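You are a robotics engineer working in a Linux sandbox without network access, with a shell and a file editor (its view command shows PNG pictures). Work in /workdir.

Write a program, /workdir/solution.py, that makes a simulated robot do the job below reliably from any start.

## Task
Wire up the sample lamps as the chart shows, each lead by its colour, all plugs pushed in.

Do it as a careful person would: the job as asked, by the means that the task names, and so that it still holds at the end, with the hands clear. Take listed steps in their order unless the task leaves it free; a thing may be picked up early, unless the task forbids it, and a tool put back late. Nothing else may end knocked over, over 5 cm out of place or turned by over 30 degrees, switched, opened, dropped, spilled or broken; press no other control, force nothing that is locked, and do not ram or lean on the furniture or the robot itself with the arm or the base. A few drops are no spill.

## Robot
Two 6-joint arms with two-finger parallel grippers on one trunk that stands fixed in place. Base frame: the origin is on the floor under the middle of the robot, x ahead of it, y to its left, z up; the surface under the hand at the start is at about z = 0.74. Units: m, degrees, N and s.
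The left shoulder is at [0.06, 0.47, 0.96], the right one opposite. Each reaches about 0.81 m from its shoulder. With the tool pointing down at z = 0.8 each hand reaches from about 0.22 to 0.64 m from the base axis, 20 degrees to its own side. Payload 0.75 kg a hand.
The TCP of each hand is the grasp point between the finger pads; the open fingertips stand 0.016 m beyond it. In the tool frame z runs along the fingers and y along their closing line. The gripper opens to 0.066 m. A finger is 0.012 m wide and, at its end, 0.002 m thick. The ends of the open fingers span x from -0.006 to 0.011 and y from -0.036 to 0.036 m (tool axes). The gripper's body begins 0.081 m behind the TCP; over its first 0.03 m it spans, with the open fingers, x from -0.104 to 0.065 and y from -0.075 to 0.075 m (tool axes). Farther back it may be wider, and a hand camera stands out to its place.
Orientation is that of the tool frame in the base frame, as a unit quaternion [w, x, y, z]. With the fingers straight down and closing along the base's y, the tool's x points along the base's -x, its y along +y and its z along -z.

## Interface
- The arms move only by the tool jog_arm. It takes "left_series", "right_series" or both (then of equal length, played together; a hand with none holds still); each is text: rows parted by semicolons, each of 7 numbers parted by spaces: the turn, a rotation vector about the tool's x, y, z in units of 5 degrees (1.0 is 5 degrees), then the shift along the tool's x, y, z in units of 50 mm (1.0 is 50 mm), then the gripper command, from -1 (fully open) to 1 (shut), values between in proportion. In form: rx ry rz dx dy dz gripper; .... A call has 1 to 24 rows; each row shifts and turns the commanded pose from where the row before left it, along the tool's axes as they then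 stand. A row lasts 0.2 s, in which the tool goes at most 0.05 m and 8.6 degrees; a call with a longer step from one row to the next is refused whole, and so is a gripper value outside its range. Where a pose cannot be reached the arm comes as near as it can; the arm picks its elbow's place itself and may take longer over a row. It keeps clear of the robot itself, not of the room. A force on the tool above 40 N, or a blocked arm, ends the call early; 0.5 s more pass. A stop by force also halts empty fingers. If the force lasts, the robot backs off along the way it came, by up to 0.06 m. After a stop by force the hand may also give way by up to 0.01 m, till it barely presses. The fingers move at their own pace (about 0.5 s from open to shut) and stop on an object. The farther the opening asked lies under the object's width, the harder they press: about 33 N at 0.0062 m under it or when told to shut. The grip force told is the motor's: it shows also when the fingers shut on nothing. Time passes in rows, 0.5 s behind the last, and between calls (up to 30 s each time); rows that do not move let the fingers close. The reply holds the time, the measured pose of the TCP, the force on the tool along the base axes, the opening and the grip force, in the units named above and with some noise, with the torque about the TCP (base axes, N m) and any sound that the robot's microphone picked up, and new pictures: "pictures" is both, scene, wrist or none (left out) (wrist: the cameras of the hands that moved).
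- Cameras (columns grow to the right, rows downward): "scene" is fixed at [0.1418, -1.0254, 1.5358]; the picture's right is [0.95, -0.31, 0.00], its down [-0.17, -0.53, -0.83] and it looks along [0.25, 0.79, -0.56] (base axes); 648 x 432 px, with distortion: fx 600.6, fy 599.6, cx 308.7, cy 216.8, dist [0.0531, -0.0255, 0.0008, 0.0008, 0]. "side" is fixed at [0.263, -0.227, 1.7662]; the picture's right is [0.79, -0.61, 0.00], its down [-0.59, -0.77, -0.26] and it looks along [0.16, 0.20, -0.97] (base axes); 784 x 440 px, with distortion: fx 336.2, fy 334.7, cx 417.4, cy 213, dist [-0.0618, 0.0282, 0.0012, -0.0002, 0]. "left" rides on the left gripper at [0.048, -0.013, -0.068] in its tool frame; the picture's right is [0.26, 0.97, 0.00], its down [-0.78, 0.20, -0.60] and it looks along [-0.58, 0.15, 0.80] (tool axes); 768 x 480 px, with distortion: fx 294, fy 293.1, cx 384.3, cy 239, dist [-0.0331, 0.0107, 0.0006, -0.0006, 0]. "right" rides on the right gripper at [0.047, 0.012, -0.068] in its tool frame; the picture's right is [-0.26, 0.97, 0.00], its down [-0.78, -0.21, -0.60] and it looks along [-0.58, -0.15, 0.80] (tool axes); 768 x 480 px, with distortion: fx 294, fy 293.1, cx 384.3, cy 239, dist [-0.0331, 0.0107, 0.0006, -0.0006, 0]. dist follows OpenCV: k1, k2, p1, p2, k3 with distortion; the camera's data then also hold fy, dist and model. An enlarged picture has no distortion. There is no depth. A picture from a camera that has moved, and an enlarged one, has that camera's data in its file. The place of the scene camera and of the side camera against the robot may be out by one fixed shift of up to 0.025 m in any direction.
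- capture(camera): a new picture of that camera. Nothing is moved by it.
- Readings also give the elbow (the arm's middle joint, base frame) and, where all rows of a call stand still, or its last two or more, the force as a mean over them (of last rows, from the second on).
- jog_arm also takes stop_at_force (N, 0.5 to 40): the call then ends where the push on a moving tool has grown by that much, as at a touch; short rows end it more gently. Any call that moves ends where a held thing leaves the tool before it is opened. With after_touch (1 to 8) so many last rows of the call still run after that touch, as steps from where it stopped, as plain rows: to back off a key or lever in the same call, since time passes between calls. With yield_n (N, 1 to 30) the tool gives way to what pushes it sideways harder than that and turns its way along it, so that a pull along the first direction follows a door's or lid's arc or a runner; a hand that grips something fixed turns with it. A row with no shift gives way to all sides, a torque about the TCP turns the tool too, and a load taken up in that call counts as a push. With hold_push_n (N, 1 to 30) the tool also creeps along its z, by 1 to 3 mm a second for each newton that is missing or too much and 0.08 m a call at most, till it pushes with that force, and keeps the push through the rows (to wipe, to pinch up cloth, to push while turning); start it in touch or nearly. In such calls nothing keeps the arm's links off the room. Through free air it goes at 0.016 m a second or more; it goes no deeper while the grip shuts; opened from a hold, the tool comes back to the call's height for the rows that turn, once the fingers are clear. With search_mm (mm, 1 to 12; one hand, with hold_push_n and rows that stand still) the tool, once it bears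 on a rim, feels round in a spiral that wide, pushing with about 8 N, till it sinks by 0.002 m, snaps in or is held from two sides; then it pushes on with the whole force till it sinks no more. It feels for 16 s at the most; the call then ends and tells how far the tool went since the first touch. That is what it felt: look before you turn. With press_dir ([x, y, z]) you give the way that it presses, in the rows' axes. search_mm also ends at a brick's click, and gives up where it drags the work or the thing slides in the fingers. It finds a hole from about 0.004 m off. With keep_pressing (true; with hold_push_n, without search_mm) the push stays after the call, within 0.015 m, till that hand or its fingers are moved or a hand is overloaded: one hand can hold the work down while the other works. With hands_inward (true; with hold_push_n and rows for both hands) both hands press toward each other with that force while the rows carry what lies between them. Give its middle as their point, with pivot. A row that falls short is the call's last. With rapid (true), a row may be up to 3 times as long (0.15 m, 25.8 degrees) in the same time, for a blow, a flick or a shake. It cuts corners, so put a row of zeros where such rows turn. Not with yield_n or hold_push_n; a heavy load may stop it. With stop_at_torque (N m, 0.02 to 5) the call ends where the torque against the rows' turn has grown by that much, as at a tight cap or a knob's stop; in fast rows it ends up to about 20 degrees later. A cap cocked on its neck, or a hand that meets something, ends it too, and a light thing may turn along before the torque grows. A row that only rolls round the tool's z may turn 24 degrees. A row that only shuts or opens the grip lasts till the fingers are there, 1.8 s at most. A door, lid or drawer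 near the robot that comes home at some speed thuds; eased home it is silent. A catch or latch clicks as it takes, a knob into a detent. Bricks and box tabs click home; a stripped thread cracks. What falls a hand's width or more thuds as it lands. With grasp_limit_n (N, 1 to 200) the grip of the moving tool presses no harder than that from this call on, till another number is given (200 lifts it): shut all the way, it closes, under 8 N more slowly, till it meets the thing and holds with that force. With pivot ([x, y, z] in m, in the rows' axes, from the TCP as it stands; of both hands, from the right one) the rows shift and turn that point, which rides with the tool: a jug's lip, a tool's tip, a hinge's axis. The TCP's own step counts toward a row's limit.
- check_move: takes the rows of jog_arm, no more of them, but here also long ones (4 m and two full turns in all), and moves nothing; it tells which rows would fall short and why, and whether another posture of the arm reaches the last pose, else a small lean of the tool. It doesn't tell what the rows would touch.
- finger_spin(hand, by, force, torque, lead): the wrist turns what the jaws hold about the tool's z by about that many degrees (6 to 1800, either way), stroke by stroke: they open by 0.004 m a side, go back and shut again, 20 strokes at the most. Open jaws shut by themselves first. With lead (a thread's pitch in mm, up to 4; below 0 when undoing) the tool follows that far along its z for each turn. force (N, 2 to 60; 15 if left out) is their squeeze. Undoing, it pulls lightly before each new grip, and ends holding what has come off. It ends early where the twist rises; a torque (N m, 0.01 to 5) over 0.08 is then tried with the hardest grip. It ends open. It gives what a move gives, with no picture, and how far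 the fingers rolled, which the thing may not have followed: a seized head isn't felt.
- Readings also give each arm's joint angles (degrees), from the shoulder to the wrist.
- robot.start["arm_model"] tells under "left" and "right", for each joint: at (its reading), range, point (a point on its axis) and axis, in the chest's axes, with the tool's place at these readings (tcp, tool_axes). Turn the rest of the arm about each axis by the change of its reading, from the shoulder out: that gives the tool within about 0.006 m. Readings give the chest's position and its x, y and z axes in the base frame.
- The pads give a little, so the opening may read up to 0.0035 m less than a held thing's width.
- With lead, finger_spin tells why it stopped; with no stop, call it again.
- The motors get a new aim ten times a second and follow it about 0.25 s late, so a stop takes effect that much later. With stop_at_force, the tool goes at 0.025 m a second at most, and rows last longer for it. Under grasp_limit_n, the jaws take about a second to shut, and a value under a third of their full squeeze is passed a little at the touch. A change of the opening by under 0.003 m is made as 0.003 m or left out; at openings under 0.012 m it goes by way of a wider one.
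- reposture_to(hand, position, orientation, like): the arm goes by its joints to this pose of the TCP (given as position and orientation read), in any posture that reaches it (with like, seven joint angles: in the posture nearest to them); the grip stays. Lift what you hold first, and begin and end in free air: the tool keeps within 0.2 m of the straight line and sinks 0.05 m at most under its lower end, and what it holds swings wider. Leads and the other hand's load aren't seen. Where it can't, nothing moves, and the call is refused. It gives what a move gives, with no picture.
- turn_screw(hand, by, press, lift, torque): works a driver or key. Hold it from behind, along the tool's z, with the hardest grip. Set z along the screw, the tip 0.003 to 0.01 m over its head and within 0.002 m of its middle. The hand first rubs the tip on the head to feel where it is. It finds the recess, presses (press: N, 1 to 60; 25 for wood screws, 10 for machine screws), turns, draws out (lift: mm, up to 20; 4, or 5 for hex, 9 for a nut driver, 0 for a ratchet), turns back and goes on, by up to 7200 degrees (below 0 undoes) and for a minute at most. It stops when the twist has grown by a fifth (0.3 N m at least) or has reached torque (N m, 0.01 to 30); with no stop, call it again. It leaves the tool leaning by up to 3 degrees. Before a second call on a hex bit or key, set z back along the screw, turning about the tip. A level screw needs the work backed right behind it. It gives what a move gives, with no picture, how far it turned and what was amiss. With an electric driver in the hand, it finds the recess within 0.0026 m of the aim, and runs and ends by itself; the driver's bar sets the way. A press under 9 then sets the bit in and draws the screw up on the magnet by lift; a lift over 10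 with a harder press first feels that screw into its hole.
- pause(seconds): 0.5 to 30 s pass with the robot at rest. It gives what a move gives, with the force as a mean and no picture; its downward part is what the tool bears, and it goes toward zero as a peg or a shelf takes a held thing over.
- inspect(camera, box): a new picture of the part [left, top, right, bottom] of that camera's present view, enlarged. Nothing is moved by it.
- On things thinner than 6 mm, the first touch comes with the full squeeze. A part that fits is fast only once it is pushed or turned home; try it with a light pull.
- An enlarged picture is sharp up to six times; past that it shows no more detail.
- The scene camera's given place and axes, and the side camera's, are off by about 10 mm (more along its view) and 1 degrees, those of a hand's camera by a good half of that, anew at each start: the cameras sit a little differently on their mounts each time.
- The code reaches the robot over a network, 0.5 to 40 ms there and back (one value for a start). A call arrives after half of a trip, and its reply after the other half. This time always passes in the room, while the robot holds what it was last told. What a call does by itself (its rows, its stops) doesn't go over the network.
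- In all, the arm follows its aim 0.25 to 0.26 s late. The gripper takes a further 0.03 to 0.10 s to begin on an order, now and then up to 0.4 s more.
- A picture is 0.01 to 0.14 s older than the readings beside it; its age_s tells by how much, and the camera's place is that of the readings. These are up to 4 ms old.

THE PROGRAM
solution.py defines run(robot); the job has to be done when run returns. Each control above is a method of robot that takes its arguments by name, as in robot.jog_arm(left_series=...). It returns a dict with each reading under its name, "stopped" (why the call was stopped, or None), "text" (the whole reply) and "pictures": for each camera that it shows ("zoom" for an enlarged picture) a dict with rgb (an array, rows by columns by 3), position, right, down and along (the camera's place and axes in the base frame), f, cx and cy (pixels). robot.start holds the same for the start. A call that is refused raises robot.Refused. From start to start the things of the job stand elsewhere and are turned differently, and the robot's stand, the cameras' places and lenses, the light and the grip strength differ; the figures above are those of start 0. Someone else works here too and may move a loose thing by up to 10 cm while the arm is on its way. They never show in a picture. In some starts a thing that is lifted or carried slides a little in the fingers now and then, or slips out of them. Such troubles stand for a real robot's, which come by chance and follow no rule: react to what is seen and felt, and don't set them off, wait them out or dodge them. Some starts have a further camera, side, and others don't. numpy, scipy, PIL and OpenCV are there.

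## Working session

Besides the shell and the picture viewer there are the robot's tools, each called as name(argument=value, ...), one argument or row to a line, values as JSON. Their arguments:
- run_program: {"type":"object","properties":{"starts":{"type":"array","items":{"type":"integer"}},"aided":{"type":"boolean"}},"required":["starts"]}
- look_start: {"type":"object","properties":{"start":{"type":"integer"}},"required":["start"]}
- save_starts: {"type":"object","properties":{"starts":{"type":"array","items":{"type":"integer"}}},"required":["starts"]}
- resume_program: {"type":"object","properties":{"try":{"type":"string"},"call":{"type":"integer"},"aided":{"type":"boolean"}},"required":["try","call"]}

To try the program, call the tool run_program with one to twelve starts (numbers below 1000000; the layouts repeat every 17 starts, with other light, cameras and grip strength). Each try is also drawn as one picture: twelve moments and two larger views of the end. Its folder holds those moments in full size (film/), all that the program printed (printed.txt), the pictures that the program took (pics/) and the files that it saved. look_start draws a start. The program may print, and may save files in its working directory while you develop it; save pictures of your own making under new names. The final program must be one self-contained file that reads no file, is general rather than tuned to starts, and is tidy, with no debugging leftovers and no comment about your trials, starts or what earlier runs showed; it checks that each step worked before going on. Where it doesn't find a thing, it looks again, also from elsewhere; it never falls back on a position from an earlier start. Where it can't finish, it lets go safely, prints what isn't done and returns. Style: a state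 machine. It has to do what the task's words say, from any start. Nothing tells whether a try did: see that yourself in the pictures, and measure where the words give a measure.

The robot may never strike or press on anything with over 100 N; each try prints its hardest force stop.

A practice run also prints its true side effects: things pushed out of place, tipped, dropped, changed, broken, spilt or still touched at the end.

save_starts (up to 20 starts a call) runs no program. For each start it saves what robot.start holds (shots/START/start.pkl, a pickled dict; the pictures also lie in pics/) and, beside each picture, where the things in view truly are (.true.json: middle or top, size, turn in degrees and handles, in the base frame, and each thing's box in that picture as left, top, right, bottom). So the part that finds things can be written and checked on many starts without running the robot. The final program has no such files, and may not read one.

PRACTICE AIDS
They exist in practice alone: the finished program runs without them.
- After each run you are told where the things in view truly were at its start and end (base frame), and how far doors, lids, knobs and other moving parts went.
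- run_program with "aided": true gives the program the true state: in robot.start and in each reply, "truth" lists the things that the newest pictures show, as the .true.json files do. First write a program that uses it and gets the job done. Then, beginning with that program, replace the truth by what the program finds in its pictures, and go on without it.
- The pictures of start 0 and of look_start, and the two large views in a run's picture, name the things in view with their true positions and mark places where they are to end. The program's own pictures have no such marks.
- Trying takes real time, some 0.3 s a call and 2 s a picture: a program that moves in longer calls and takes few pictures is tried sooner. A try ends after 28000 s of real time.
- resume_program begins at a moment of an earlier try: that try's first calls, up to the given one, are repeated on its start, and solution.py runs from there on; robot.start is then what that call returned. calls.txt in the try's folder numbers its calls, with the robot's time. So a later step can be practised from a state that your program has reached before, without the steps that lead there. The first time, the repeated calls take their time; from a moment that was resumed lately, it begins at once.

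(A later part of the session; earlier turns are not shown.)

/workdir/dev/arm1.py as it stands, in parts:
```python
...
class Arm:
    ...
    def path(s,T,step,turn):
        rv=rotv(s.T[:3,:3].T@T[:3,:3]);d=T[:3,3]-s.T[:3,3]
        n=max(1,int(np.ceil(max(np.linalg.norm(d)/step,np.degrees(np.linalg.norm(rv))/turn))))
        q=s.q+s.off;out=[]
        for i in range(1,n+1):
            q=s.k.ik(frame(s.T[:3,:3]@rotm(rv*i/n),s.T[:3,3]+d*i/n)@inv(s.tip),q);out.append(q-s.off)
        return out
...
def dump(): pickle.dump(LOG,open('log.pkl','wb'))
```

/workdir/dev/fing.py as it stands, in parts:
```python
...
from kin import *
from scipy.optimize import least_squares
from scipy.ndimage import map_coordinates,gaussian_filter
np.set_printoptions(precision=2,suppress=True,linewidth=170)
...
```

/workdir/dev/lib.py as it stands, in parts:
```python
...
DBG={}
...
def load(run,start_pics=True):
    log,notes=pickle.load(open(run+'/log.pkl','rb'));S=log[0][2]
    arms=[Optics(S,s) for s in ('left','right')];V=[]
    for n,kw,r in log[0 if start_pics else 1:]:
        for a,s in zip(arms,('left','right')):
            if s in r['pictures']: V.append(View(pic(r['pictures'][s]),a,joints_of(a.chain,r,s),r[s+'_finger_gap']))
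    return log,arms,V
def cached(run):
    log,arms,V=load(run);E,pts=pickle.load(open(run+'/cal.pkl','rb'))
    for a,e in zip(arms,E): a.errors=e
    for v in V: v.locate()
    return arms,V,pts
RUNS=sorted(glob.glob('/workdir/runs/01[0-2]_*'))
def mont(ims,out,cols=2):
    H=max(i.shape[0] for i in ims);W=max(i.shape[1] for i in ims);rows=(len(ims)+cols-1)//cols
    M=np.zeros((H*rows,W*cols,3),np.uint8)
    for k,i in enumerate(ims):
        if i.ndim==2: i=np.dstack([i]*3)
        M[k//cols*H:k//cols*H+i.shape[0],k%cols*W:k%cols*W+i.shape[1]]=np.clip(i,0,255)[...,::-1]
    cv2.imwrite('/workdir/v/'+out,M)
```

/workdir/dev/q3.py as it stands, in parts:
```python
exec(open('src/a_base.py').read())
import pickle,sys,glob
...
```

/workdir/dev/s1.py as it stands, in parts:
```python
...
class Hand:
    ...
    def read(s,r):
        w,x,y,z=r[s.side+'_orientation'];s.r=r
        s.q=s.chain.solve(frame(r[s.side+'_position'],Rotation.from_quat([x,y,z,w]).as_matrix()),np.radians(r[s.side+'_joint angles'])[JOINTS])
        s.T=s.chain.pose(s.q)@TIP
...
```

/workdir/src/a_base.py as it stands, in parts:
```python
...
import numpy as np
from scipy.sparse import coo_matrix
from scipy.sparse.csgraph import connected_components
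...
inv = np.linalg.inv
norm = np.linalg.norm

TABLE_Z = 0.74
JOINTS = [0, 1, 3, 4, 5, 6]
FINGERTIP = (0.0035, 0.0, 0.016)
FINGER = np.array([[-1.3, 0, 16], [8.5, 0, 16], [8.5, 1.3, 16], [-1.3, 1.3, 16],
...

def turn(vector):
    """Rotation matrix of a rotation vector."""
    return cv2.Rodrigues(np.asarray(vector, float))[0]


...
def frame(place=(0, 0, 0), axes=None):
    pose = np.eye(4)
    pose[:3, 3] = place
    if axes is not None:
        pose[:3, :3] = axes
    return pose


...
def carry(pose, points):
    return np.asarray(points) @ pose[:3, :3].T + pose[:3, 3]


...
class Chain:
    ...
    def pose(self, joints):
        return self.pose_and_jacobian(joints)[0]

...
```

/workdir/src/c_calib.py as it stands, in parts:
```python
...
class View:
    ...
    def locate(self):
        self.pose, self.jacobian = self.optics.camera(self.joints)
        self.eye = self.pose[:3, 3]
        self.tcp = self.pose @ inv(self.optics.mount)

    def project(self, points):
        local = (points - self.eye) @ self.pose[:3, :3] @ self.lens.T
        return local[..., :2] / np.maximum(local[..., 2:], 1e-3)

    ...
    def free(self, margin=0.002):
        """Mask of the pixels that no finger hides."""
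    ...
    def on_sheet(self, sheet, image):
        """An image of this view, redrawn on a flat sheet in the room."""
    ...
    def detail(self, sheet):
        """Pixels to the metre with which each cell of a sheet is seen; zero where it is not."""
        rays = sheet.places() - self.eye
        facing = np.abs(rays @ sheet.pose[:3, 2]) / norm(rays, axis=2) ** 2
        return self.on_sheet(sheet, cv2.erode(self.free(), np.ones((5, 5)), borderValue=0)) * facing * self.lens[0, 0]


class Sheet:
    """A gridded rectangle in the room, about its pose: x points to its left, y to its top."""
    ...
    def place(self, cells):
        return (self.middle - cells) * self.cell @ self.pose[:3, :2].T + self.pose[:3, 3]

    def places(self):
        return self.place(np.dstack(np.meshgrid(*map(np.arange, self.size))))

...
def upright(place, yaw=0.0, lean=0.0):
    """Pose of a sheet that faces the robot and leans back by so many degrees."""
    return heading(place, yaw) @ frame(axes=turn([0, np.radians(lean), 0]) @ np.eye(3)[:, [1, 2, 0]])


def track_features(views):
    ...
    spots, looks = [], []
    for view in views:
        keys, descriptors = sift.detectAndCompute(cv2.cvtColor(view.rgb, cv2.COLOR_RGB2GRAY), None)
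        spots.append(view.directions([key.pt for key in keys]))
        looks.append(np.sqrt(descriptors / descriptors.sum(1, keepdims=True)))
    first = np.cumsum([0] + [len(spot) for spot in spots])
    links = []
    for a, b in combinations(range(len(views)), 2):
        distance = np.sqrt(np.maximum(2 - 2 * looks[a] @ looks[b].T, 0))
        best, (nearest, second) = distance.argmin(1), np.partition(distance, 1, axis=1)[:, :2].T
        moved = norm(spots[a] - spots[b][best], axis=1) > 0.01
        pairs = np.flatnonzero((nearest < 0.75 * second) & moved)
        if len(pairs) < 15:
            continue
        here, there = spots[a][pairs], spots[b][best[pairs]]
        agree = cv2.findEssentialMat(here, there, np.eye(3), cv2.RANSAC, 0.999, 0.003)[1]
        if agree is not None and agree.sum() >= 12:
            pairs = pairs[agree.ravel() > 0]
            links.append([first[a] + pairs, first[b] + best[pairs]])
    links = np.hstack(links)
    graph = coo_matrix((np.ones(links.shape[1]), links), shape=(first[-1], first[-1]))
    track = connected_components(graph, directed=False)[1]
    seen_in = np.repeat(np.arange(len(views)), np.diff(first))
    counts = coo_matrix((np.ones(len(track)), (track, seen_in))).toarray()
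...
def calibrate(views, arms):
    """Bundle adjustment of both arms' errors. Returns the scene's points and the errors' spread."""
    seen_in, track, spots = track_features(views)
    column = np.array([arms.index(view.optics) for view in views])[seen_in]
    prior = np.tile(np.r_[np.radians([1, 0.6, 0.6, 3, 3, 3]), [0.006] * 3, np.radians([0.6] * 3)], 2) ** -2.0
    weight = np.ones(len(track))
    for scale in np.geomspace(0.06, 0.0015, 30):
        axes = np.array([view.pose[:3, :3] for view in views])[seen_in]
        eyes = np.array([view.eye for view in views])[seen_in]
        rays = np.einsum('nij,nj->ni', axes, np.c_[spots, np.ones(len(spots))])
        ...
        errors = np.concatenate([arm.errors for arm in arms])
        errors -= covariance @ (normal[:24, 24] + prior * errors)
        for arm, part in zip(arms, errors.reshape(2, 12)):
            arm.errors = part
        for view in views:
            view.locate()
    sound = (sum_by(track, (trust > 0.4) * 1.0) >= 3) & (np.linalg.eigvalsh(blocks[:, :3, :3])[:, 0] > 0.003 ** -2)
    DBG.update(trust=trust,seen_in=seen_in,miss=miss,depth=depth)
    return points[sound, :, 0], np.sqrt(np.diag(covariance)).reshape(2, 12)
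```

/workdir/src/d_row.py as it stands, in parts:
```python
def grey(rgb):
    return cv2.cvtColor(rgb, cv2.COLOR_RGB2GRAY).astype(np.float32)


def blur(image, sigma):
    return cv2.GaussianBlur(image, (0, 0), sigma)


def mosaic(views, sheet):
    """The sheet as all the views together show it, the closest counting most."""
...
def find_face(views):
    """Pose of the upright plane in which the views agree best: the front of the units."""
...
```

View /workdir/v/m1.png

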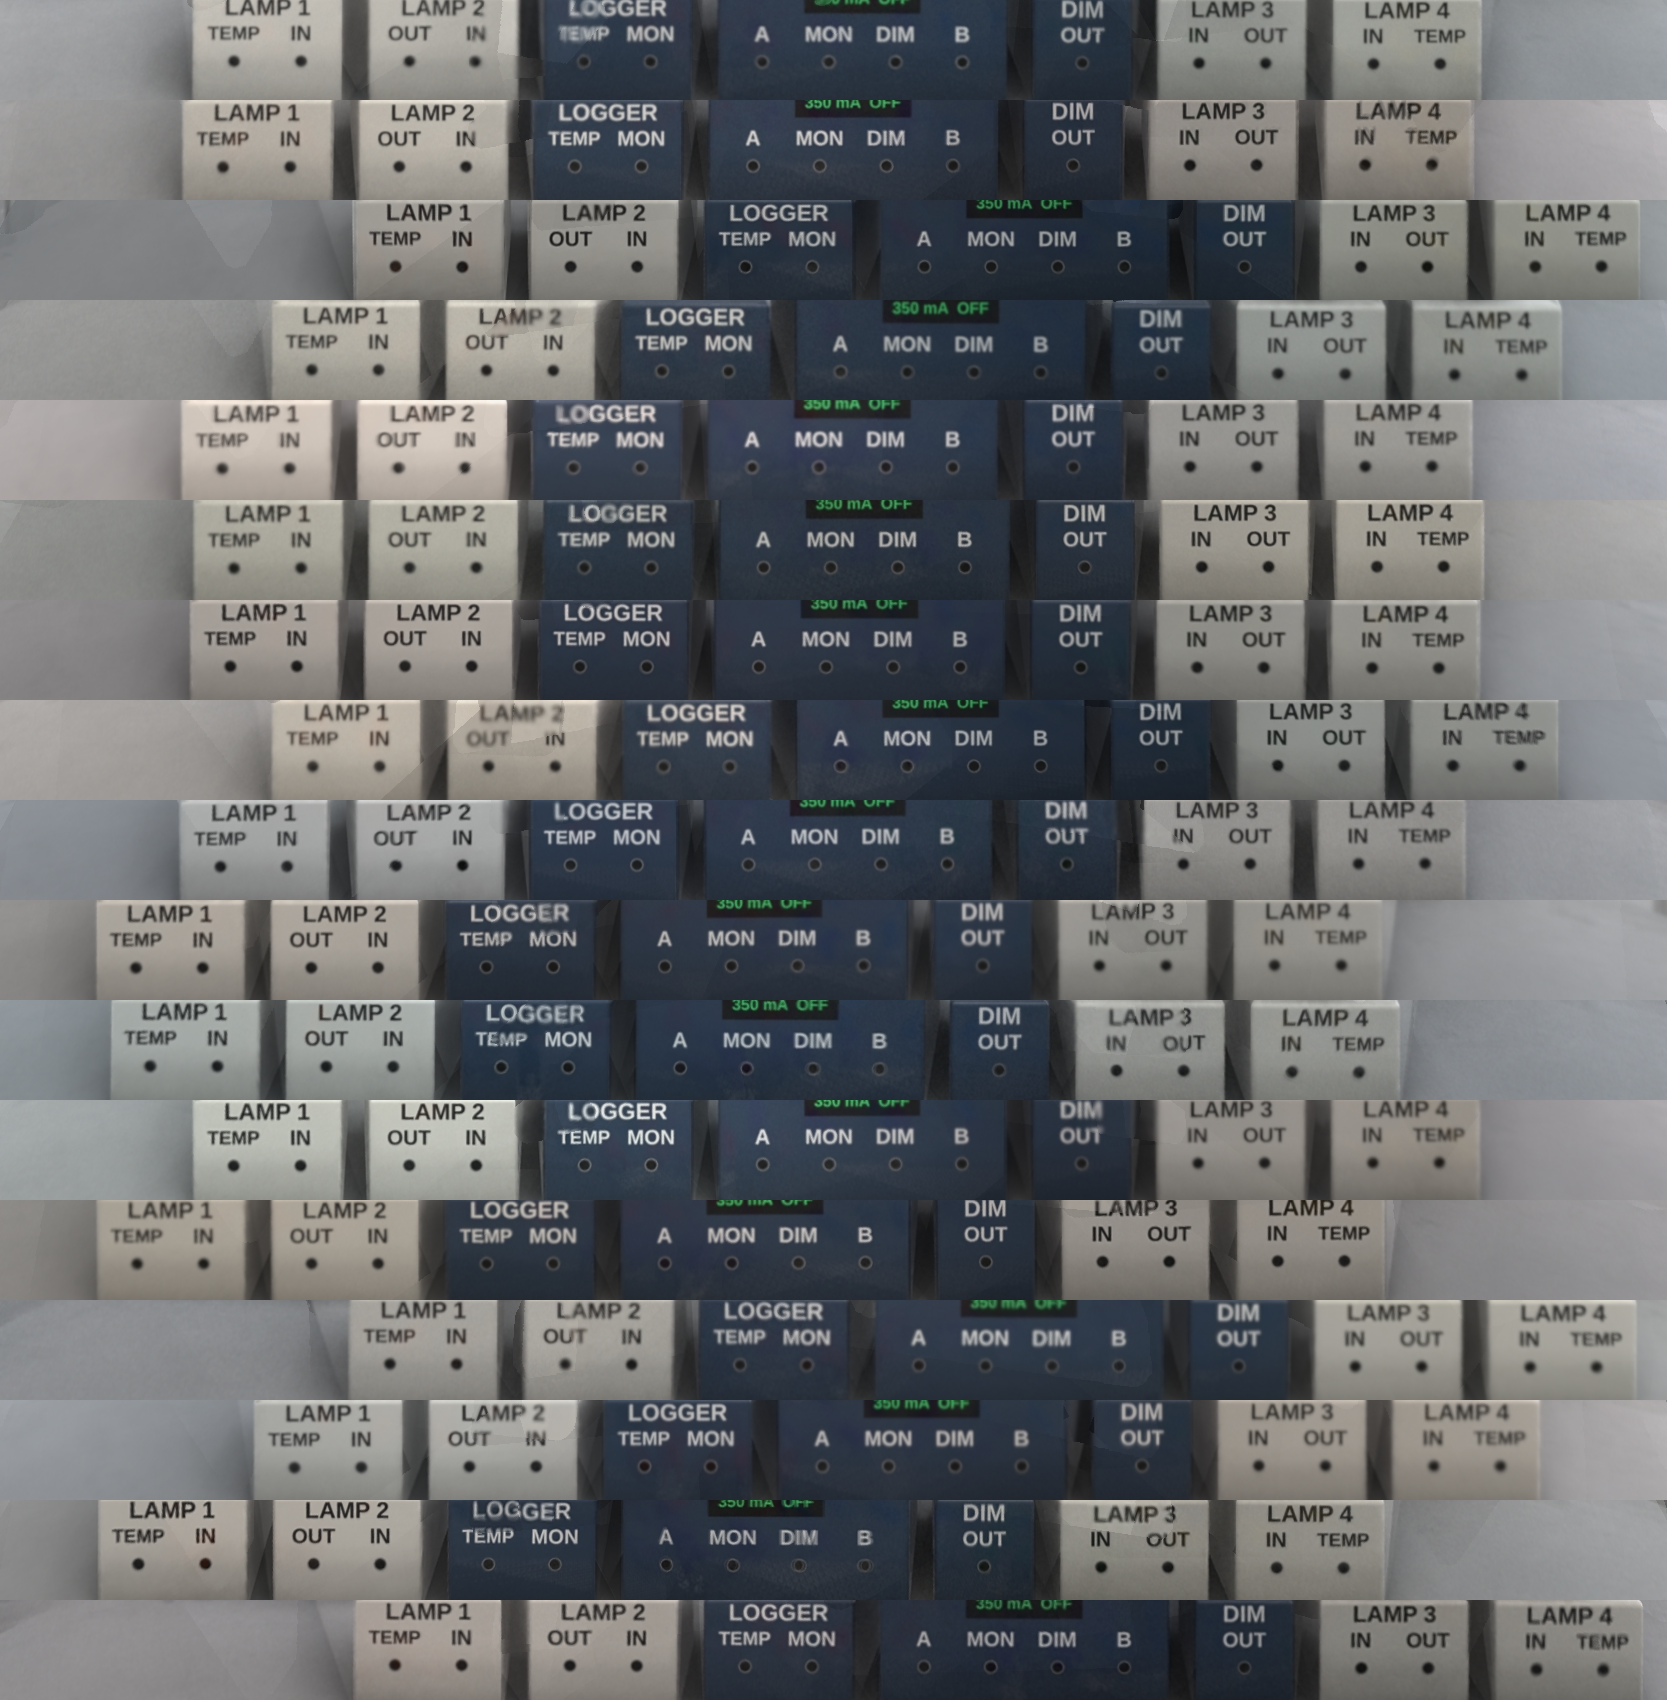

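```bash
cd /workdir && python3 - <<'E'
s=open('src/c_calib.py').read()
s=s.replace("return points[sound, :, 0], np.sqrt(np.diag(covariance)).reshape(2, 12)","return points[sound, :, 0], inv(covariance)")
s=s.replace("Returns the scene's points and the errors' spread.","Returns the scene's points and the errors' inverse covariance.")
s=s.replace("""        distance = np.sqrt(np.maximum(2 - 2 * looks[a] @ looks[b].T, 0))
        best, (nearest, second) = distance.argmin(1), np.partition(distance, 1, axis=1)[:, :2].T
""","""        alike, each = looks[a] @ looks[b].T, np.arange(len(looks[a]))
        best = alike.argmax(1)
        nearest = 1 - alike[each, best]
        alike[each, best] = 0
        second = 1 - alike.max(1)
""").replace("nearest < 0.75 * second","nearest < 0.6 * second").replace("cv2.RANSAC, 0.999, 0.003)","cv2.USAC_FAST, 0.99, 0.003, 300)")
open('src/c_calib.py','w').write(s)
s=open('src/a_base.py').read()
s=s.replace("from scipy.sparse import coo","from scipy.optimize import least_squares\nfrom scipy.sparse import coo")
s=s.replace("TABLE_Z = 0.74\n","TABLE_Z = 0.74\nSOCKET_HEIGHT = 0.03\n")
open('src/a_base.py','w').write(s)
E
cat >> src/d_row.py <<'E'


def sample(image, pixels):
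    pixels = pixels.astype(np.float32)
    return cv2.remap(image, pixels[..., 0], pixels[..., 1], cv2.INTER_LINEAR, borderMode=cv2.BORDER_REPLICATE)


def likeness(image, template):
    """Normalised correlation with a template, centred on each pixel."""
    pad = len(template) // 2
    image = cv2.copyMakeBorder(image, pad, pad, pad, pad, cv2.BORDER_REPLICATE)
    return cv2.matchTemplate(image, template.astype(np.float32), cv2.TM_CCOEFF_NORMED)


def peaks(score, least, apart):
    """Column and row of each local maximum."""
    top = cv2.dilate(score, np.ones((2 * apart + 1, 2 * apart + 1)))
    return np.argwhere((score == top) & (score > least))[:, ::-1]


def radii(reach, cell):
    steps = np.arange(-round(reach / cell), round(reach / cell) + 1) * cell
    return np.hypot(steps, steps[:, None])


def socket_score(rgb, cell):
    """Likeness to a dark hole with a grey rim, on a light panel or on a dark one."""
    radius, blue = radii(0.007, cell), rgb[..., 2].astype(np.float32)
    hole, rim = radius < 0.003, np.abs(radius - 0.0035) < 0.0005
    return np.max([likeness(blue, blur(share * rim - hole, 0.0005 / cell)) for share in (-0.6, 0.8)], 0)


def find_sockets(views, face):
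    """Rough places of the sockets, from left to right: the fullest level line of holes."""
    sheet = Sheet(face, 1.1, 0.06, 0.0005)
    score = socket_score(mosaic(views, sheet), sheet.cell)
    spots = peaks(score, 0.6, 20)
    level = np.abs(spots[:, 1] - spots[:, 1, None]) < 8
    spots = spots[level[(level @ score[spots[:, 1], spots[:, 0]] ** 4).argmax()]]
    DBG['score']=score[spots[:,1],spots[:,0]]
    return sheet.place(spots[spots[:, 0].argsort()])


def sight_socket(view, face, place):
    """The pixel at which a view shows the socket near that place, or None."""
    sheet = Sheet(frame(place, face[:3, :3]), 0.02, 0.02, 0.00025)
    if view.detail(sheet)[16:-16, 16:-16].min() < 600:
        return None
    score = socket_score(view.on_sheet(sheet, view.rgb), sheet.cell)[26:-26, 26:-26]
    if score.max() < 0.7:
        return None
    top = np.maximum(score - score.max() + 0.04, 0)
    spot = np.array([top.sum(0), top.sum(1)]) @ np.arange(len(top)) / top.sum()
    return view.project(sheet.place(spot + 26))


def sight_fingers(views):
    """Points on the fingertips' edges (tool frame), with the pixel and the normal at which each shows."""
    view, image = views[0], np.median([grey(view.rgb) for view in views], 0).astype(np.float32)
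    points, pixels, normals = [], [], []
    for sign in (1, -1):
        corners = (FINGER_EDGES + [0, view.opening / 2, 0]) * [1, sign, 1]
        for ends in corners:
            along = ends[0] + np.linspace(0.2, 0.8, 12)[:, None] * (ends[1] - ends[0])
            line = view.project(carry(view.tcp, along))
            normal = (line[-1] - line[0])[::-1] * [sign, -sign] / norm(line[-1] - line[0])
            steps = np.arange(-8, 8.1, 0.25)
            rise = np.gradient(sample(image, line[:, None] + steps[:, None] * normal).mean(0))
            top = np.maximum(rise - 0.6 * rise.max(), 0) + 1e-9
            points.append(along.mean(0))
            pixels.append(view.project(carry(view.tcp, points[-1])) + normal * (top @ steps) / top.sum())
            normals.append(normal)
    return view, np.array(points), np.array(pixels), np.array(normals)


class Row:
    """The line of sockets, refined together with the arms' errors from all sightings of it."""

    def __init__(self, views, arms, certainty):
        self.arms, self.face = arms, find_face(views)
        self.places = find_sockets(views, self.face)
        self.rough = np.concatenate([arm.errors for arm in arms])
        self.stiffness = 0.3 * np.linalg.cholesky(certainty).T
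        self.fingers = [sight_fingers([view for view in views if view.optics is arm]) for arm in arms]
        self.sightings = []
        self.refine(views)

    def refine(self, views):
        for view in views:
            seen = {k: sight_socket(view, self.face, place) for k, place in enumerate(self.places)}
            seen = {k: pixel for k, pixel in seen.items() if pixel is not None}
            if seen:
                self.sightings.append((view, list(seen), np.array(list(seen.values()))))
        along = (self.places - self.face[:3, 3]) @ self.face[:3, 0]
        yaw = np.degrees(np.arctan2(self.face[1, 2], self.face[0, 2]))
        guess = np.concatenate([arm.errors for arm in self.arms] + [[self.face[0, 3], self.places[0, 2], yaw], along])
        fit = least_squares(self.misses, guess, loss='soft_l1', x_scale='jac', max_nfev=12)
        self.misses(fit.x)
        DBG['fit']=fit

    def misses(self, values):
        for arm, errors in zip(self.arms, values[:24].reshape(2, 12)):
            arm.errors = errors.copy()
        self.face = upright([values[24], 0, values[25]], values[26])
        self.places = self.face[:3, 3] + values[27:, None] * self.face[:3, 0]
        misses = [self.stiffness @ (values[:24] - self.rough), [(values[25] - TABLE_Z - SOCKET_HEIGHT) / 0.001]]
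        for view, numbers, pixels in self.sightings:
            view.locate()
            misses.append((view.project(self.places[numbers]) - pixels).ravel() / 0.4)
        for view, points, pixels, normals in self.fingers:
            view.locate()
            misses.append(((view.project(carry(view.tcp, points)) - pixels) * normals).sum(1) / FSIG)
        return np.concatenate(misses)
E
cat >> src/a_base.py <<'E'
FSIG=5
FINGER_EDGES = np.array([[[-4.45, 0.72, 6], [-1.3, 0, 16]], [[-1.3, 0, 16], [8.5, 0, 16]],
                         [[8.5, 1.3, 16], [8.7, 8.4, 8]]]) / 1000
E
cat > dev/q4.py <<'E'
exec(open('/workdir/dev/lib.py').read())
U=np.r_[[57.3]*6,[1000]*3,[57.3]*3];FR=[]
for run in RUNS[:int(sys.argv[1])]:
    log,arms,V=load(run);t=time.time()
    if os.path.exists(run+'/cal1.pkl') and len(sys.argv)<3:
        E,pts,H=pickle.load(open(run+'/cal1.pkl','rb'))
        for a,e in zip(arms,E): a.errors=e
        for v in V: v.locate()
    else:
        pts,H=calibrate(V,arms);pickle.dump(([a.errors for a in arms],pts,H),open(run+'/cal1.pkl','wb'))
    t1=time.time();R=Row(V,arms,H);f=DBG['fit'].fun;s=f[25:-12]*0.4
    print(run[-3:],len(pts),f'{t1-t:.0f}s {time.time()-t1:.0f}s n',len(R.places),f'minscore {DBG["score"].min():.2f} obs',len(s)//2,f'rms {np.sqrt(np.mean(s**2)):.2f} max {np.abs(s).max():.1f} prior {norm(f[:24]):.1f}',DBG['fit'].x[24:27]*[1000,1000,1],'span',norm(R.places[0]-R.places[-1]).round(4),(DBG['fit'].x[:3]*57.3),(DBG['fit'].x[12:15]*57.3))
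    FR.append(f[-12:]*FSIG)
    pickle.dump(([a.errors for a in arms],pts),open(run+'/cal.pkl','wb'));pickle.dump((R.face,R.places),open(run+'/row.pkl','wb'))
print(np.mean(FR,0),np.std(FR,0),sep='\n');print((R.places[:,1]-R.places[6:10,1].mean())*1000)
E
python3 dev/q4.py 17
```

```text
102 135 7s 3s n 15 minscore 0.91 obs 44 rms 0.28 max 1.3 prior 1.8 [512.37 773.33  -0.7 ] span 0.7236 [-0.38 -0.33 -0.2 ] [ 0.32 -0.48  0.41]
103 106 7s 4s n 15 minscore 0.93 obs 46 rms 0.12 max 0.4 prior 2.1 [510.9  769.97   0.17] span 0.7247 [-1.34 -0.26  0.04] [ 0.41  0.12 -0.4 ]
104 107 6s 4s n 15 minscore 0.90 obs 44 rms 0.10 max 0.3 prior 1.6 [505.61 769.48  -0.43] span 0.7231 [ 1.09  0.4  -0.3 ] [-0.11 -0.12  0.41]
105 205 6s 3s n 15 minscore 0.91 obs 45 rms 0.18 max 0.6 prior 2.7 [506.34 768.51  -0.28] span 0.7239 [-0.14 -0.06  0.1 ] [0.96 0.32 0.12]
106 170 6s 3s n 15 minscore 0.89 obs 46 rms 0.11 max 0.4 prior 2.4 [511.93 771.43   0.23] span 0.7239 [-0.44 -0.19  0.17] [ 0.59  0.24 -0.54]
107 131 6s 3s n 15 minscore 0.93 obs 49 rms 0.14 max 0.4 prior 2.5 [509.09 770.78  -1.07] span 0.7246 [ 1.74  0.33 -0.56] [-0.63 -0.02 -0.04]
108 148 6s 3s n 15 minscore 0.92 obs 52 rms 0.12 max 0.4 prior 3.5 [511.32 771.02  -0.26] span 0.7241 [ 0.6  -0.26  0.06] [ 1.38  0.23 -0.09]
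109 107 6s 3s n 15 minscore 0.92 obs 40 rms 0.24 max 0.8 prior 4.0 [504.06 770.24   0.11] span 0.7246 [-1.67 -0.36  0.43] [ 0.42  0.44 -0.67]
110 131 6s 3s n 15 minscore 0.93 obs 46 rms 0.26 max 1.2 prior 2.6 [510.42 770.22   0.54] span 0.7231 [-0.71 -0.2   0.43] [-0.7  -0.02 -0.37]
111 109 6s 3s n 16 minscore 0.62 obs 46 rms 0.14 max 0.4 prior 2.2 [513.61 769.37   0.52] span 0.7229 [-1.24 -0.    0.22] [-1.12 -0.2   0.07]
112 98 6s 3s n 15 minscore 0.92 obs 37 rms 0.26 max 0.9 prior 2.4 [510.78 770.02  -0.97] span 0.7248 [-0.51  0.3  -0.85] [-0.84 -0.03  0.54]
113 114 6s 3s n 15 minscore 0.93 obs 42 rms 0.16 max 0.5 prior 2.7 [513.79 770.64  -0.38] span 0.7236 [-0.38 -0.08 -0.06] [-0.96 -0.12 -0.07]
114 126 6s 3s n 15 minscore 0.93 obs 43 rms 0.17 max 0.6 prior 2.6 [506.51 770.9    0.64] span 0.7249 [ 0.19 -0.35  0.6 ] [ 1.23  0.14 -0.86]
115 169 6s 3s n 16 minscore 0.65 obs 41 rms 0.18 max 0.7 prior 1.3 [566.44 770.69  -0.16] span 1.0001 [-0.41 -0.   -0.54] [0.4  0.06 0.02]
116 148 6s 3s n 16 minscore 0.61 obs 42 rms 0.16 max 0.6 prior 2.0 [513.53 770.34   1.13] span 0.7234 [-1.4  -0.28  0.54] [-0.16 -0.22  0.12]
117 87 6s 3s n 15 minscore 0.86 obs 40 rms 0.24 max 0.8 prior 3.3 [505.07 770.45   0.17] span 0.7241 [-0.87 -0.01 -0.14] [0.4  0.01 0.19]
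118 113 6s 3s n 15 minscore 0.90 obs 51 rms 0.12 max 0.4 prior 2.0 [558.48 770.07  -0.19] span 0.7245 [ 0.3   0.05 -0.23] [ 1.3   0.24 -0.09]
[-0.12  0.74 -0.42 -0.92 -0.57 -0.16 -0.25  0.17  0.15 -1.06 -0.26 -0.08]
[0.95 1.12 1.08 0.99 0.89 1.49 1.1  1.15 1.64 0.93 1.71 1.58]
[ 377.84  337.76  272.71  232.73  167.62  127.36   60.11   20.07  -20.    -60.18 -132.11 -202.14 -242.08 -306.89 -346.62]
```

```bash
cd /workdir && sed -i 's/peaks(score, 0.6, 20)/peaks(score, 0.76, 20)/; s/0.3 \* np.linalg.cholesky/0.15 * np.linalg.cholesky/' src/d_row.py && sed -i 's/^FSIG=5/FSIG=0.7/' src/a_base.py && python3 dev/q4.py 17 && cat > src/e_chart.py <<'E'


def find_board(points, row):
    """Pose of the leaning plane, above and behind the row, that holds the most points."""
    points = points[(points[:, 2] > TABLE_Z + 0.13) & (norm(points - row.face[:3, 3], axis=1) < 0.7)]
    random, best = np.random.default_rng(0), np.zeros(len(points), bool)
    for _ in range(300):
        a, b, c = random.choice(points, 3, replace=False)
        normal = np.cross(b - a, c - a)
        near = np.abs((points - a) @ normal) < 0.004 * norm(normal)
        best = max(best, near, key=np.sum)
    middle = points[best].mean(0)
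    normal = np.linalg.svd(points[best] - middle)[2][2]
    normal *= np.sign(normal[0])
    DBG['nb']=best.sum(),len(points)
    return upright(middle, np.degrees(np.arctan2(normal[1], normal[0])), -np.degrees(np.arcsin(normal[2])))
E
cat > dev/q6.py <<'E'
exec(open('/workdir/dev/lib.py').read())
ims=[]
class R: pass
for run in RUNS:
    arms,V,pts=cached(run);R.face,R.places=pickle.load(open(run+'/row.pkl','rb'))
    F=find_board(pts,R);print(run[-3:],F[:3,3],F[:3,2],DBG['nb'])
    if RUNS.index(run)%2: ims.append(mosaic(V,Sheet(F,0.8,0.36,0.001)))
mont(ims,'m1.png',2)
E
python3 dev/q6.py
```

```text
102 135 0s 3s n 15 minscore 0.91 obs 44 rms 0.21 max 1.1 prior 1.2 [512.32 772.96  -0.71] span 0.7237 [-0.36 -0.35 -0.2 ] [ 0.31 -0.42  0.4 ]
103 106 0s 3s n 15 minscore 0.93 obs 46 rms 0.15 max 0.3 prior 1.8 [510.17 770.62   0.2 ] span 0.7241 [-1.27 -0.36  0.14] [ 0.43  0.14 -0.41]
104 107 0s 3s n 15 minscore 0.90 obs 44 rms 0.10 max 0.3 prior 1.3 [505.36 769.78  -0.43] span 0.7229 [ 1.13  0.34 -0.27] [-0.1  -0.13  0.42]
105 205 0s 3s n 15 minscore 0.91 obs 45 rms 0.19 max 0.6 prior 1.7 [506.83 768.37  -0.29] span 0.7243 [-0.2   0.02  0.03] [0.94 0.32 0.1 ]
106 170 0s 3s n 15 minscore 0.89 obs 46 rms 0.12 max 0.4 prior 1.9 [511.99 771.12   0.23] span 0.724 [-0.43 -0.2   0.2 ] [ 0.57  0.26 -0.56]
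107 131 0s 3s n 15 minscore 0.93 obs 49 rms 0.15 max 0.5 prior 1.5 [509.06 770.86  -1.08] span 0.7247 [ 1.76  0.31 -0.56] [-0.65 -0.   -0.06]
108 148 0s 3s n 15 minscore 0.92 obs 52 rms 0.15 max 0.5 prior 2.7 [511.19 771.07  -0.29] span 0.724 [ 0.61 -0.24  0.04] [ 1.39  0.18 -0.06]
109 107 0s 3s n 15 minscore 0.92 obs 40 rms 0.24 max 0.9 prior 3.1 [504.23 769.86   0.08] span 0.7249 [-1.65 -0.37  0.46] [ 0.36  0.47 -0.68]
110 131 0s 3s n 15 minscore 0.93 obs 46 rms 0.27 max 1.3 prior 1.6 [510.06 770.57   0.52] span 0.7229 [-0.66 -0.21  0.43] [-0.69 -0.02 -0.35]
111 109 0s 3s n 15 minscore 0.91 obs 46 rms 0.18 max 0.5 prior 1.5 [513.42 769.11   0.53] span 0.7228 [-1.22 -0.02  0.28] [-1.12 -0.19  0.09]
112 98 0s 3s n 15 minscore 0.92 obs 37 rms 0.28 max 0.9 prior 1.9 [511.17 769.37  -0.92] span 0.7251 [-0.56  0.3  -0.82] [-0.86  0.03  0.51]
113 114 0s 3s n 15 minscore 0.93 obs 42 rms 0.15 max 0.5 prior 1.9 [513.65 770.61  -0.37] span 0.7236 [-0.36 -0.11 -0.02] [-0.98 -0.08 -0.1 ]
114 126 0s 3s n 15 minscore 0.93 obs 43 rms 0.20 max 0.6 prior 2.3 [505.95 771.76   0.7 ] span 0.7245 [ 0.24 -0.51  0.7 ] [ 1.26  0.18 -0.91]
115 169 0s 3s n 15 minscore 0.92 obs 41 rms 0.19 max 0.7 prior 0.9 [566.39 770.8   -0.18] span 0.7234 [-0.41  0.04 -0.57] [0.39 0.03 0.03]
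116 148 0s 3s n 15 minscore 0.93 obs 42 rms 0.12 max 0.3 prior 2.1 [514.77 769.51   1.11] span 0.7238 [-1.5  -0.04  0.3 ] [-0.28 -0.07  0.  ]
117 87 0s 3s n 15 minscore 0.86 obs 40 rms 0.23 max 0.8 prior 2.0 [505.16 770.3    0.16] span 0.7243 [-0.9   0.04 -0.19] [ 0.4  -0.03  0.24]
118 113 0s 3s n 15 minscore 0.90 obs 51 rms 0.13 max 0.4 prior 1.1 [558.49 770.24  -0.17] span 0.7245 [ 0.29  0.07 -0.26] [ 1.3   0.25 -0.12]
[-0.51  0.3  -0.33 -0.39  0.07 -0.18 -0.31  0.01 -0.04 -0.75  0.08 -0.24]
[0.41 0.48 0.26 0.24 0.33 0.36 0.33 0.37 0.22 0.34 0.77 0.43]
[ 377.8   337.71  272.64  232.66  167.52  127.36   60.14   20.07  -20.05  -60.16 -132.13 -202.18 -242.11 -306.96 -346.67]
102 [ 0.83 -0.03  1.03] [ 0.91 -0.01 -0.42] (np.int64(47), 47)
103 [0.82 0.03 1.01] [ 0.9   0.01 -0.44] (np.int64(30), 30)
104 [ 0.83 -0.07  1.02] [ 0.9  -0.01 -0.44] (np.int64(43), 44)
105 [ 0.83 -0.    1.02] [ 0.9  -0.   -0.44] (np.int64(56), 57)
106 [0.82 0.03 0.99] [ 0.9   0.   -0.43] (np.int64(35), 35)
107 [ 0.82 -0.    1.01] [ 0.9  -0.02 -0.43] (np.int64(52), 52)
108 [0.83 0.04 1.02] [ 0.9   0.   -0.44] (np.int64(70), 70)
109 [ 0.82 -0.01  1.01] [ 0.91  0.01 -0.42] (np.int64(30), 30)
110 [0.83 0.03 1.03] [ 0.9   0.01 -0.44] (np.int64(44), 44)
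111 [0.83 0.03 1.02] [ 0.9   0.01 -0.44] (np.int64(18), 18)
112 [0.83 0.03 1.02] [ 0.9  -0.02 -0.43] (np.int64(41), 41)
113 [ 0.83 -0.    1.02] [ 0.9  -0.01 -0.43] (np.int64(26), 26)
114 [0.82 0.12 1.02] [ 0.91  0.   -0.42] (np.int64(37), 37)
115 [ 0.88 -0.05  1.  ] [ 0.9  -0.   -0.44] (np.int64(53), 54)
116 [ 0.83 -0.01  1.02] [ 0.9   0.01 -0.45] (np.int64(50), 50)
117 [0.82 0.04 1.02] [ 0.91  0.   -0.43] (np.int64(40), 40)
118 [ 0.87 -0.02  1.01] [ 0.9   0.   -0.43] (np.int64(41), 41)
```

View /workdir/v/m1.png

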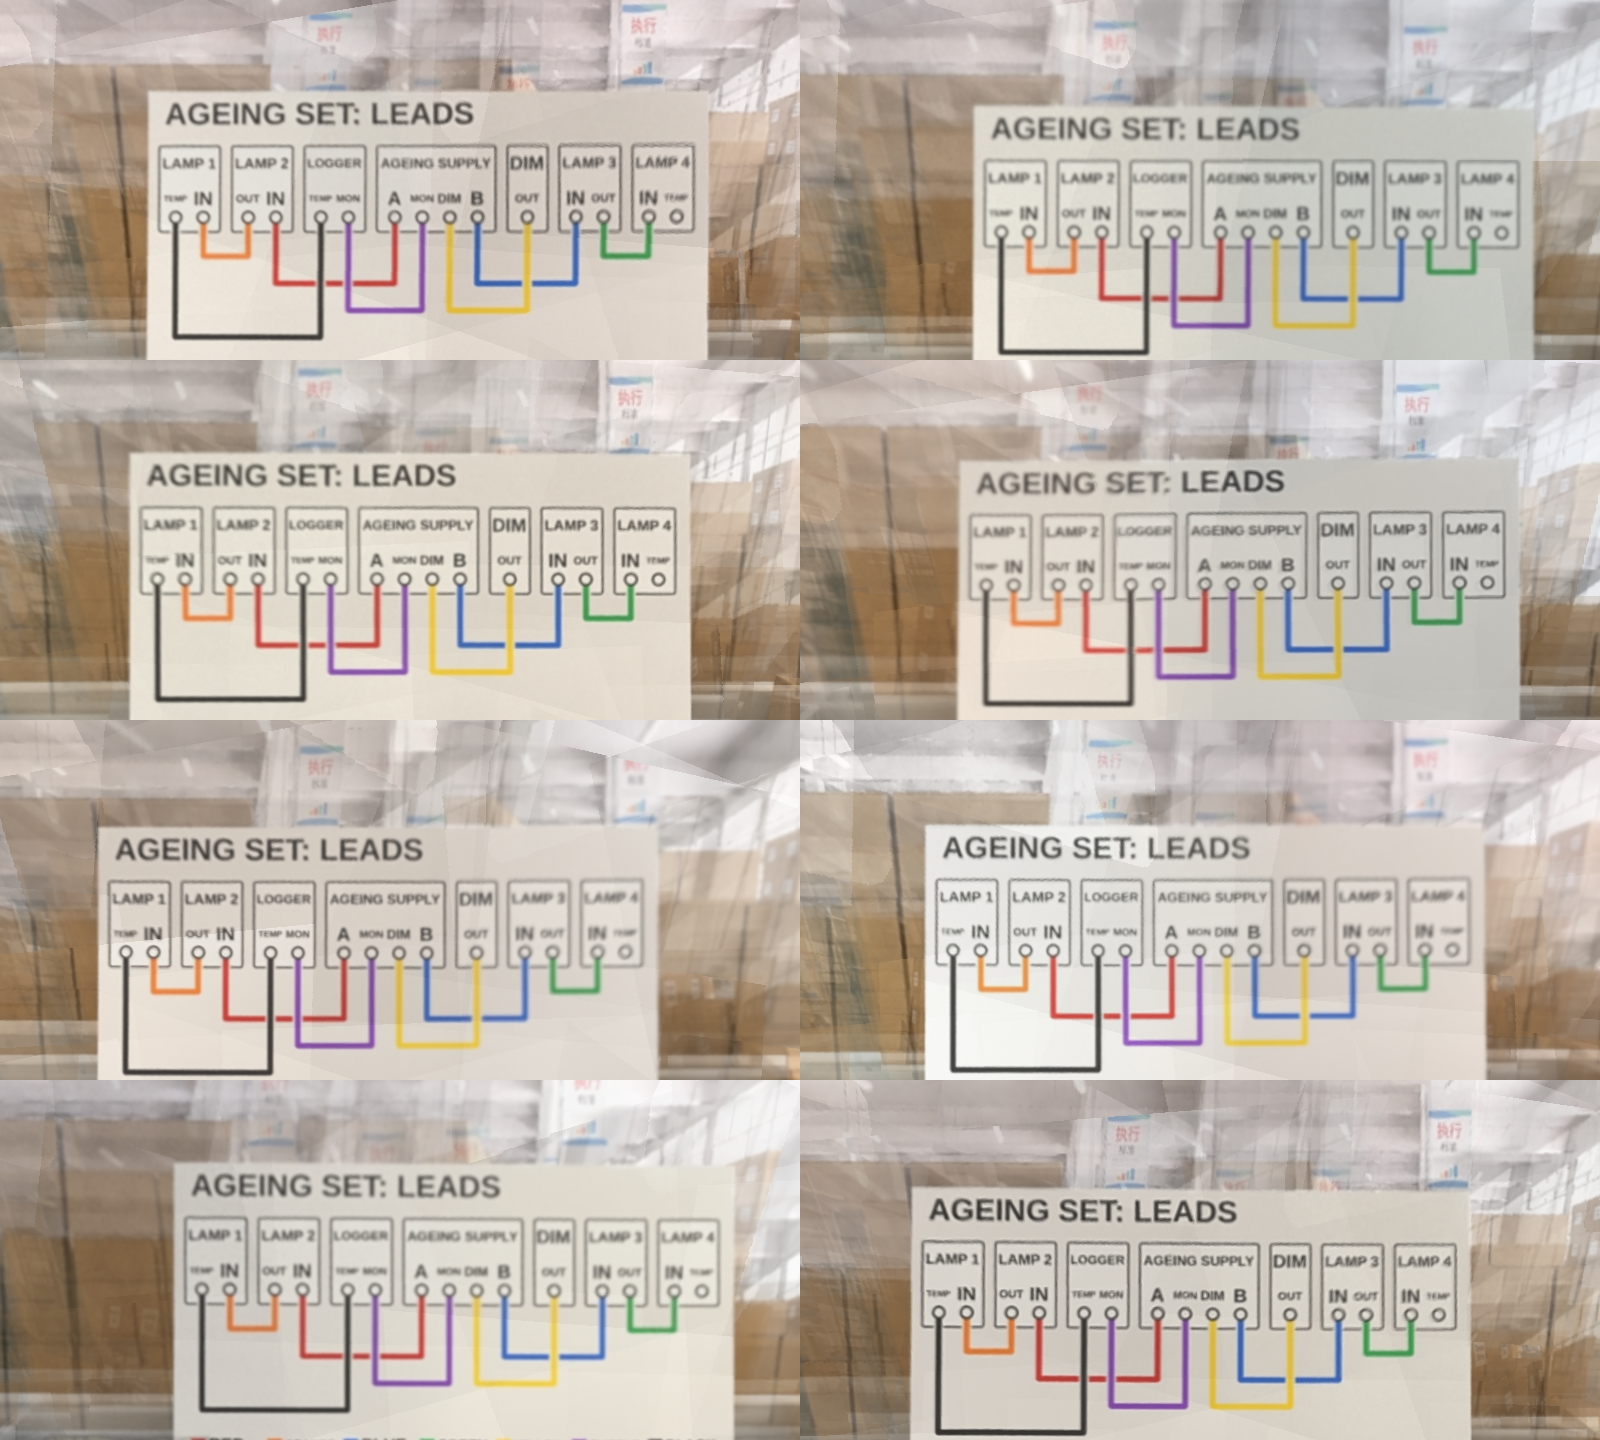

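```bash
cd /workdir && python3 - <<'E'
s=open('src/d_row.py').read()
a=s.index('def find_sockets');b=s.index('def sight_socket')
s=s[:a]+'''def level_line(score, least, apart):
    """The peaks of a score that form the strongest level line, from left to right."""
    spots = peaks(score, least, apart)
    if not len(spots):
        raise NotSeen('a line of sockets or terminals')
    level = np.abs(spots[:, 1] - spots[:, 1, None]) < 8
    spots = spots[level[(level @ score[spots[:, 1], spots[:, 0]] ** 4).argmax()]]
    DBG['score']=score[spots[:,1],spots[:,0]]
    return spots[spots[:, 0].argsort()]


def find_sockets(views, face):
    sheet = Sheet(face, 1.1, 0.06, 0.0005)
    return sheet.place(level_line(socket_score(mosaic(views, sheet), sheet.cell), 0.76, 20))


'''+s[b:]
open('src/d_row.py','w').write(s)
s=open('src/a_base.py').read()
s=s.replace("\n\ndef turn(vector):","\n\nclass NotSeen(Exception):\n    \"\"\"Something that is needed does not show in the pictures.\"\"\"\n\n\ndef turn(vector):")
open('src/a_base.py','w').write(s)
E
cat > dev/q6.py <<'E'
exec(open('/workdir/dev/lib.py').read())
ims=[]
class R: pass
C=[];P={}
def hsv(c):
    h=cv2.cvtColor(np.float32(c).reshape(-1,1,3),cv2.COLOR_RGB2HSV)[:,0];h[:,0]=(h[:,0]+30)%360-30;return h
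for run in RUNS:
    arms,V,pts=cached(run);R.face,R.places=pickle.load(open(run+'/row.pkl','rb'))
    sh=Sheet(find_board(pts,R),1.0,0.4,0.001);im=mosaic(V,sh)
    rad=radii(0.009,0.001);sc=likeness(grey(im),-blur((np.abs(rad-0.0058)<0.0011)*1.0,1.2))
    sp=level_line(sc,0.5,8);print(run[-3:],len(sp),np.sort(DBG['score'])[:4],np.sort(sc[tuple(peaks(sc,0.3,8)[:,::-1].T)])[::-1][15:17])
    sp=level_line(sc,0.62,8)
    if len(sp)==15:
        col=np.array([im[y+21:y+31,x-1:x+2].mean((0,1))/np.median(im[y+21:y+31,x-14:x+15].reshape(-1,3),0) for x,y in sp]);C.append(hsv(col))
    k=int(run[-3:])%17;T=[t for c in ('scene','left','right','side') for t in json.load(open(f'shots/{k}/pics/000_{c}.true.json'))['things'] if 'plug' in t['name']]
    for v in V[2:]:
        fr=v.free();g=np.float32(v.rgb[fr>0]);tab=sample(v.rgb,v.project(Sheet(frame([0.4,v.eye[1],0.74],turn([0,0,np.pi/2])@np.eye(3)),0.3,0.15,0.005).places())).reshape(-1,3);w=np.median(tab,0)
        if v.pose[2,2]>-0.55: continue
        for t in T:
            u=v.project(np.array(t['centre'])).astype(int)
            if 5<u[0]<760 and 5<u[1]<475 and fr[u[1],u[0]]: P.setdefault(t['name'],[]).append(hsv(v.rgb[u[1]-1:u[1]+2,u[0]-1:u[0]+2].mean((0,1))/w)[0])
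C=np.array(C);print(np.c_[C.min(0),C.max(0)])
for n,p in P.items(): print(n,len(p),*np.percentile(p,[0,2,50,98,100],axis=0).T)
E
python3 dev/q6.py
```

```text
102 16 [0.56 0.73 0.77 0.8 ] [0.67 0.63]
103 16 [0.53 0.76 0.77 0.82] [0.69 0.66]
104 16 [0.53 0.77 0.8  0.83] [0.74 0.66]
105 17 [0.5  0.54 0.72 0.73] [0.68 0.65]
106 15 [0.68 0.68 0.78 0.79] [0.68 0.65]
107 15 [0.74 0.75 0.82 0.84] [0.74 0.66]
108 15 [0.74 0.77 0.82 0.83] [0.72 0.65]
109 16 [0.51 0.71 0.72 0.8 ] [0.7  0.66]
110 15 [0.76 0.77 0.83 0.83] [0.71 0.65]
111 15 [0.76 0.77 0.78 0.82] [0.72 0.66]
112 15 [0.75 0.78 0.84 0.85] [0.74 0.65]
113 16 [0.58 0.74 0.75 0.79] [0.68 0.67]
114 18 [0.51 0.52 0.57 0.72] [0.71 0.65]
115 15 [0.73 0.73 0.8  0.82] [0.65 0.65]
116 15 [0.71 0.73 0.76 0.76] [0.67 0.66]
117 15 [0.8  0.81 0.85 0.85] [0.72 0.66]
118 15 [0.78 0.81 0.86 0.87] [0.73 0.65]
[[-12.24   0.01   0.26 233.64   0.1    0.44]
 [ 22.42   0.49   0.95  28.5    0.66   1.01]
 [ 22.3    0.51   0.95  27.62   0.65   1.01]
 [  0.74   0.5    0.8    2.91   0.62   0.9 ]
 [  7.49   0.     0.27 263.63   0.09   0.45]
 [269.23   0.38   0.75 277.46   0.51   0.82]
 [  0.56   0.48   0.8    2.68   0.63   0.88]
 [268.84   0.4    0.75 273.49   0.52   0.82]
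 [ 47.96   0.51   1.01  52.49   0.66   1.05]
 [219.87   0.5    0.83 221.74   0.65   0.88]
 [ 48.06   0.53   1.02  49.81   0.65   1.05]
 [219.71   0.48   0.83 221.69   0.64   0.88]
 [132.96   0.37   0.69 135.53   0.52   0.76]
 [133.27   0.34   0.69 135.71   0.5    0.78]
 [-23.87   0.     1.   318.25   0.     1.01]]
red plug 384 [-0.68  0.39  1.79  2.75  2.8 ] [0.49 0.57 0.74 0.78 0.82] [0.75 0.8  1.42 1.68 1.71]
orange plug 472 [19.45 20.62 24.58 31.8  34.86] [0.48 0.6  0.76 0.86 0.87] [1.16 1.3  1.59 1.79 1.82]
green plug 508 [106.91 120.82 135.15 138.08 141.89] [0.04 0.07 0.67 0.76 0.78] [0.7  0.71 1.12 1.35 1.39]
yellow plug 484 [ 3.15 17.16 47.75 57.71 58.23] [0.02 0.04 0.77 0.93 0.94] [0.89 0.92 1.58 2.   2.02]
blue plug 364 [203.36 216.63 218.1  220.55 256.81] [0.52 0.53 0.75 0.8  0.8 ] [0.96 0.98 1.42 1.61 1.63]
```

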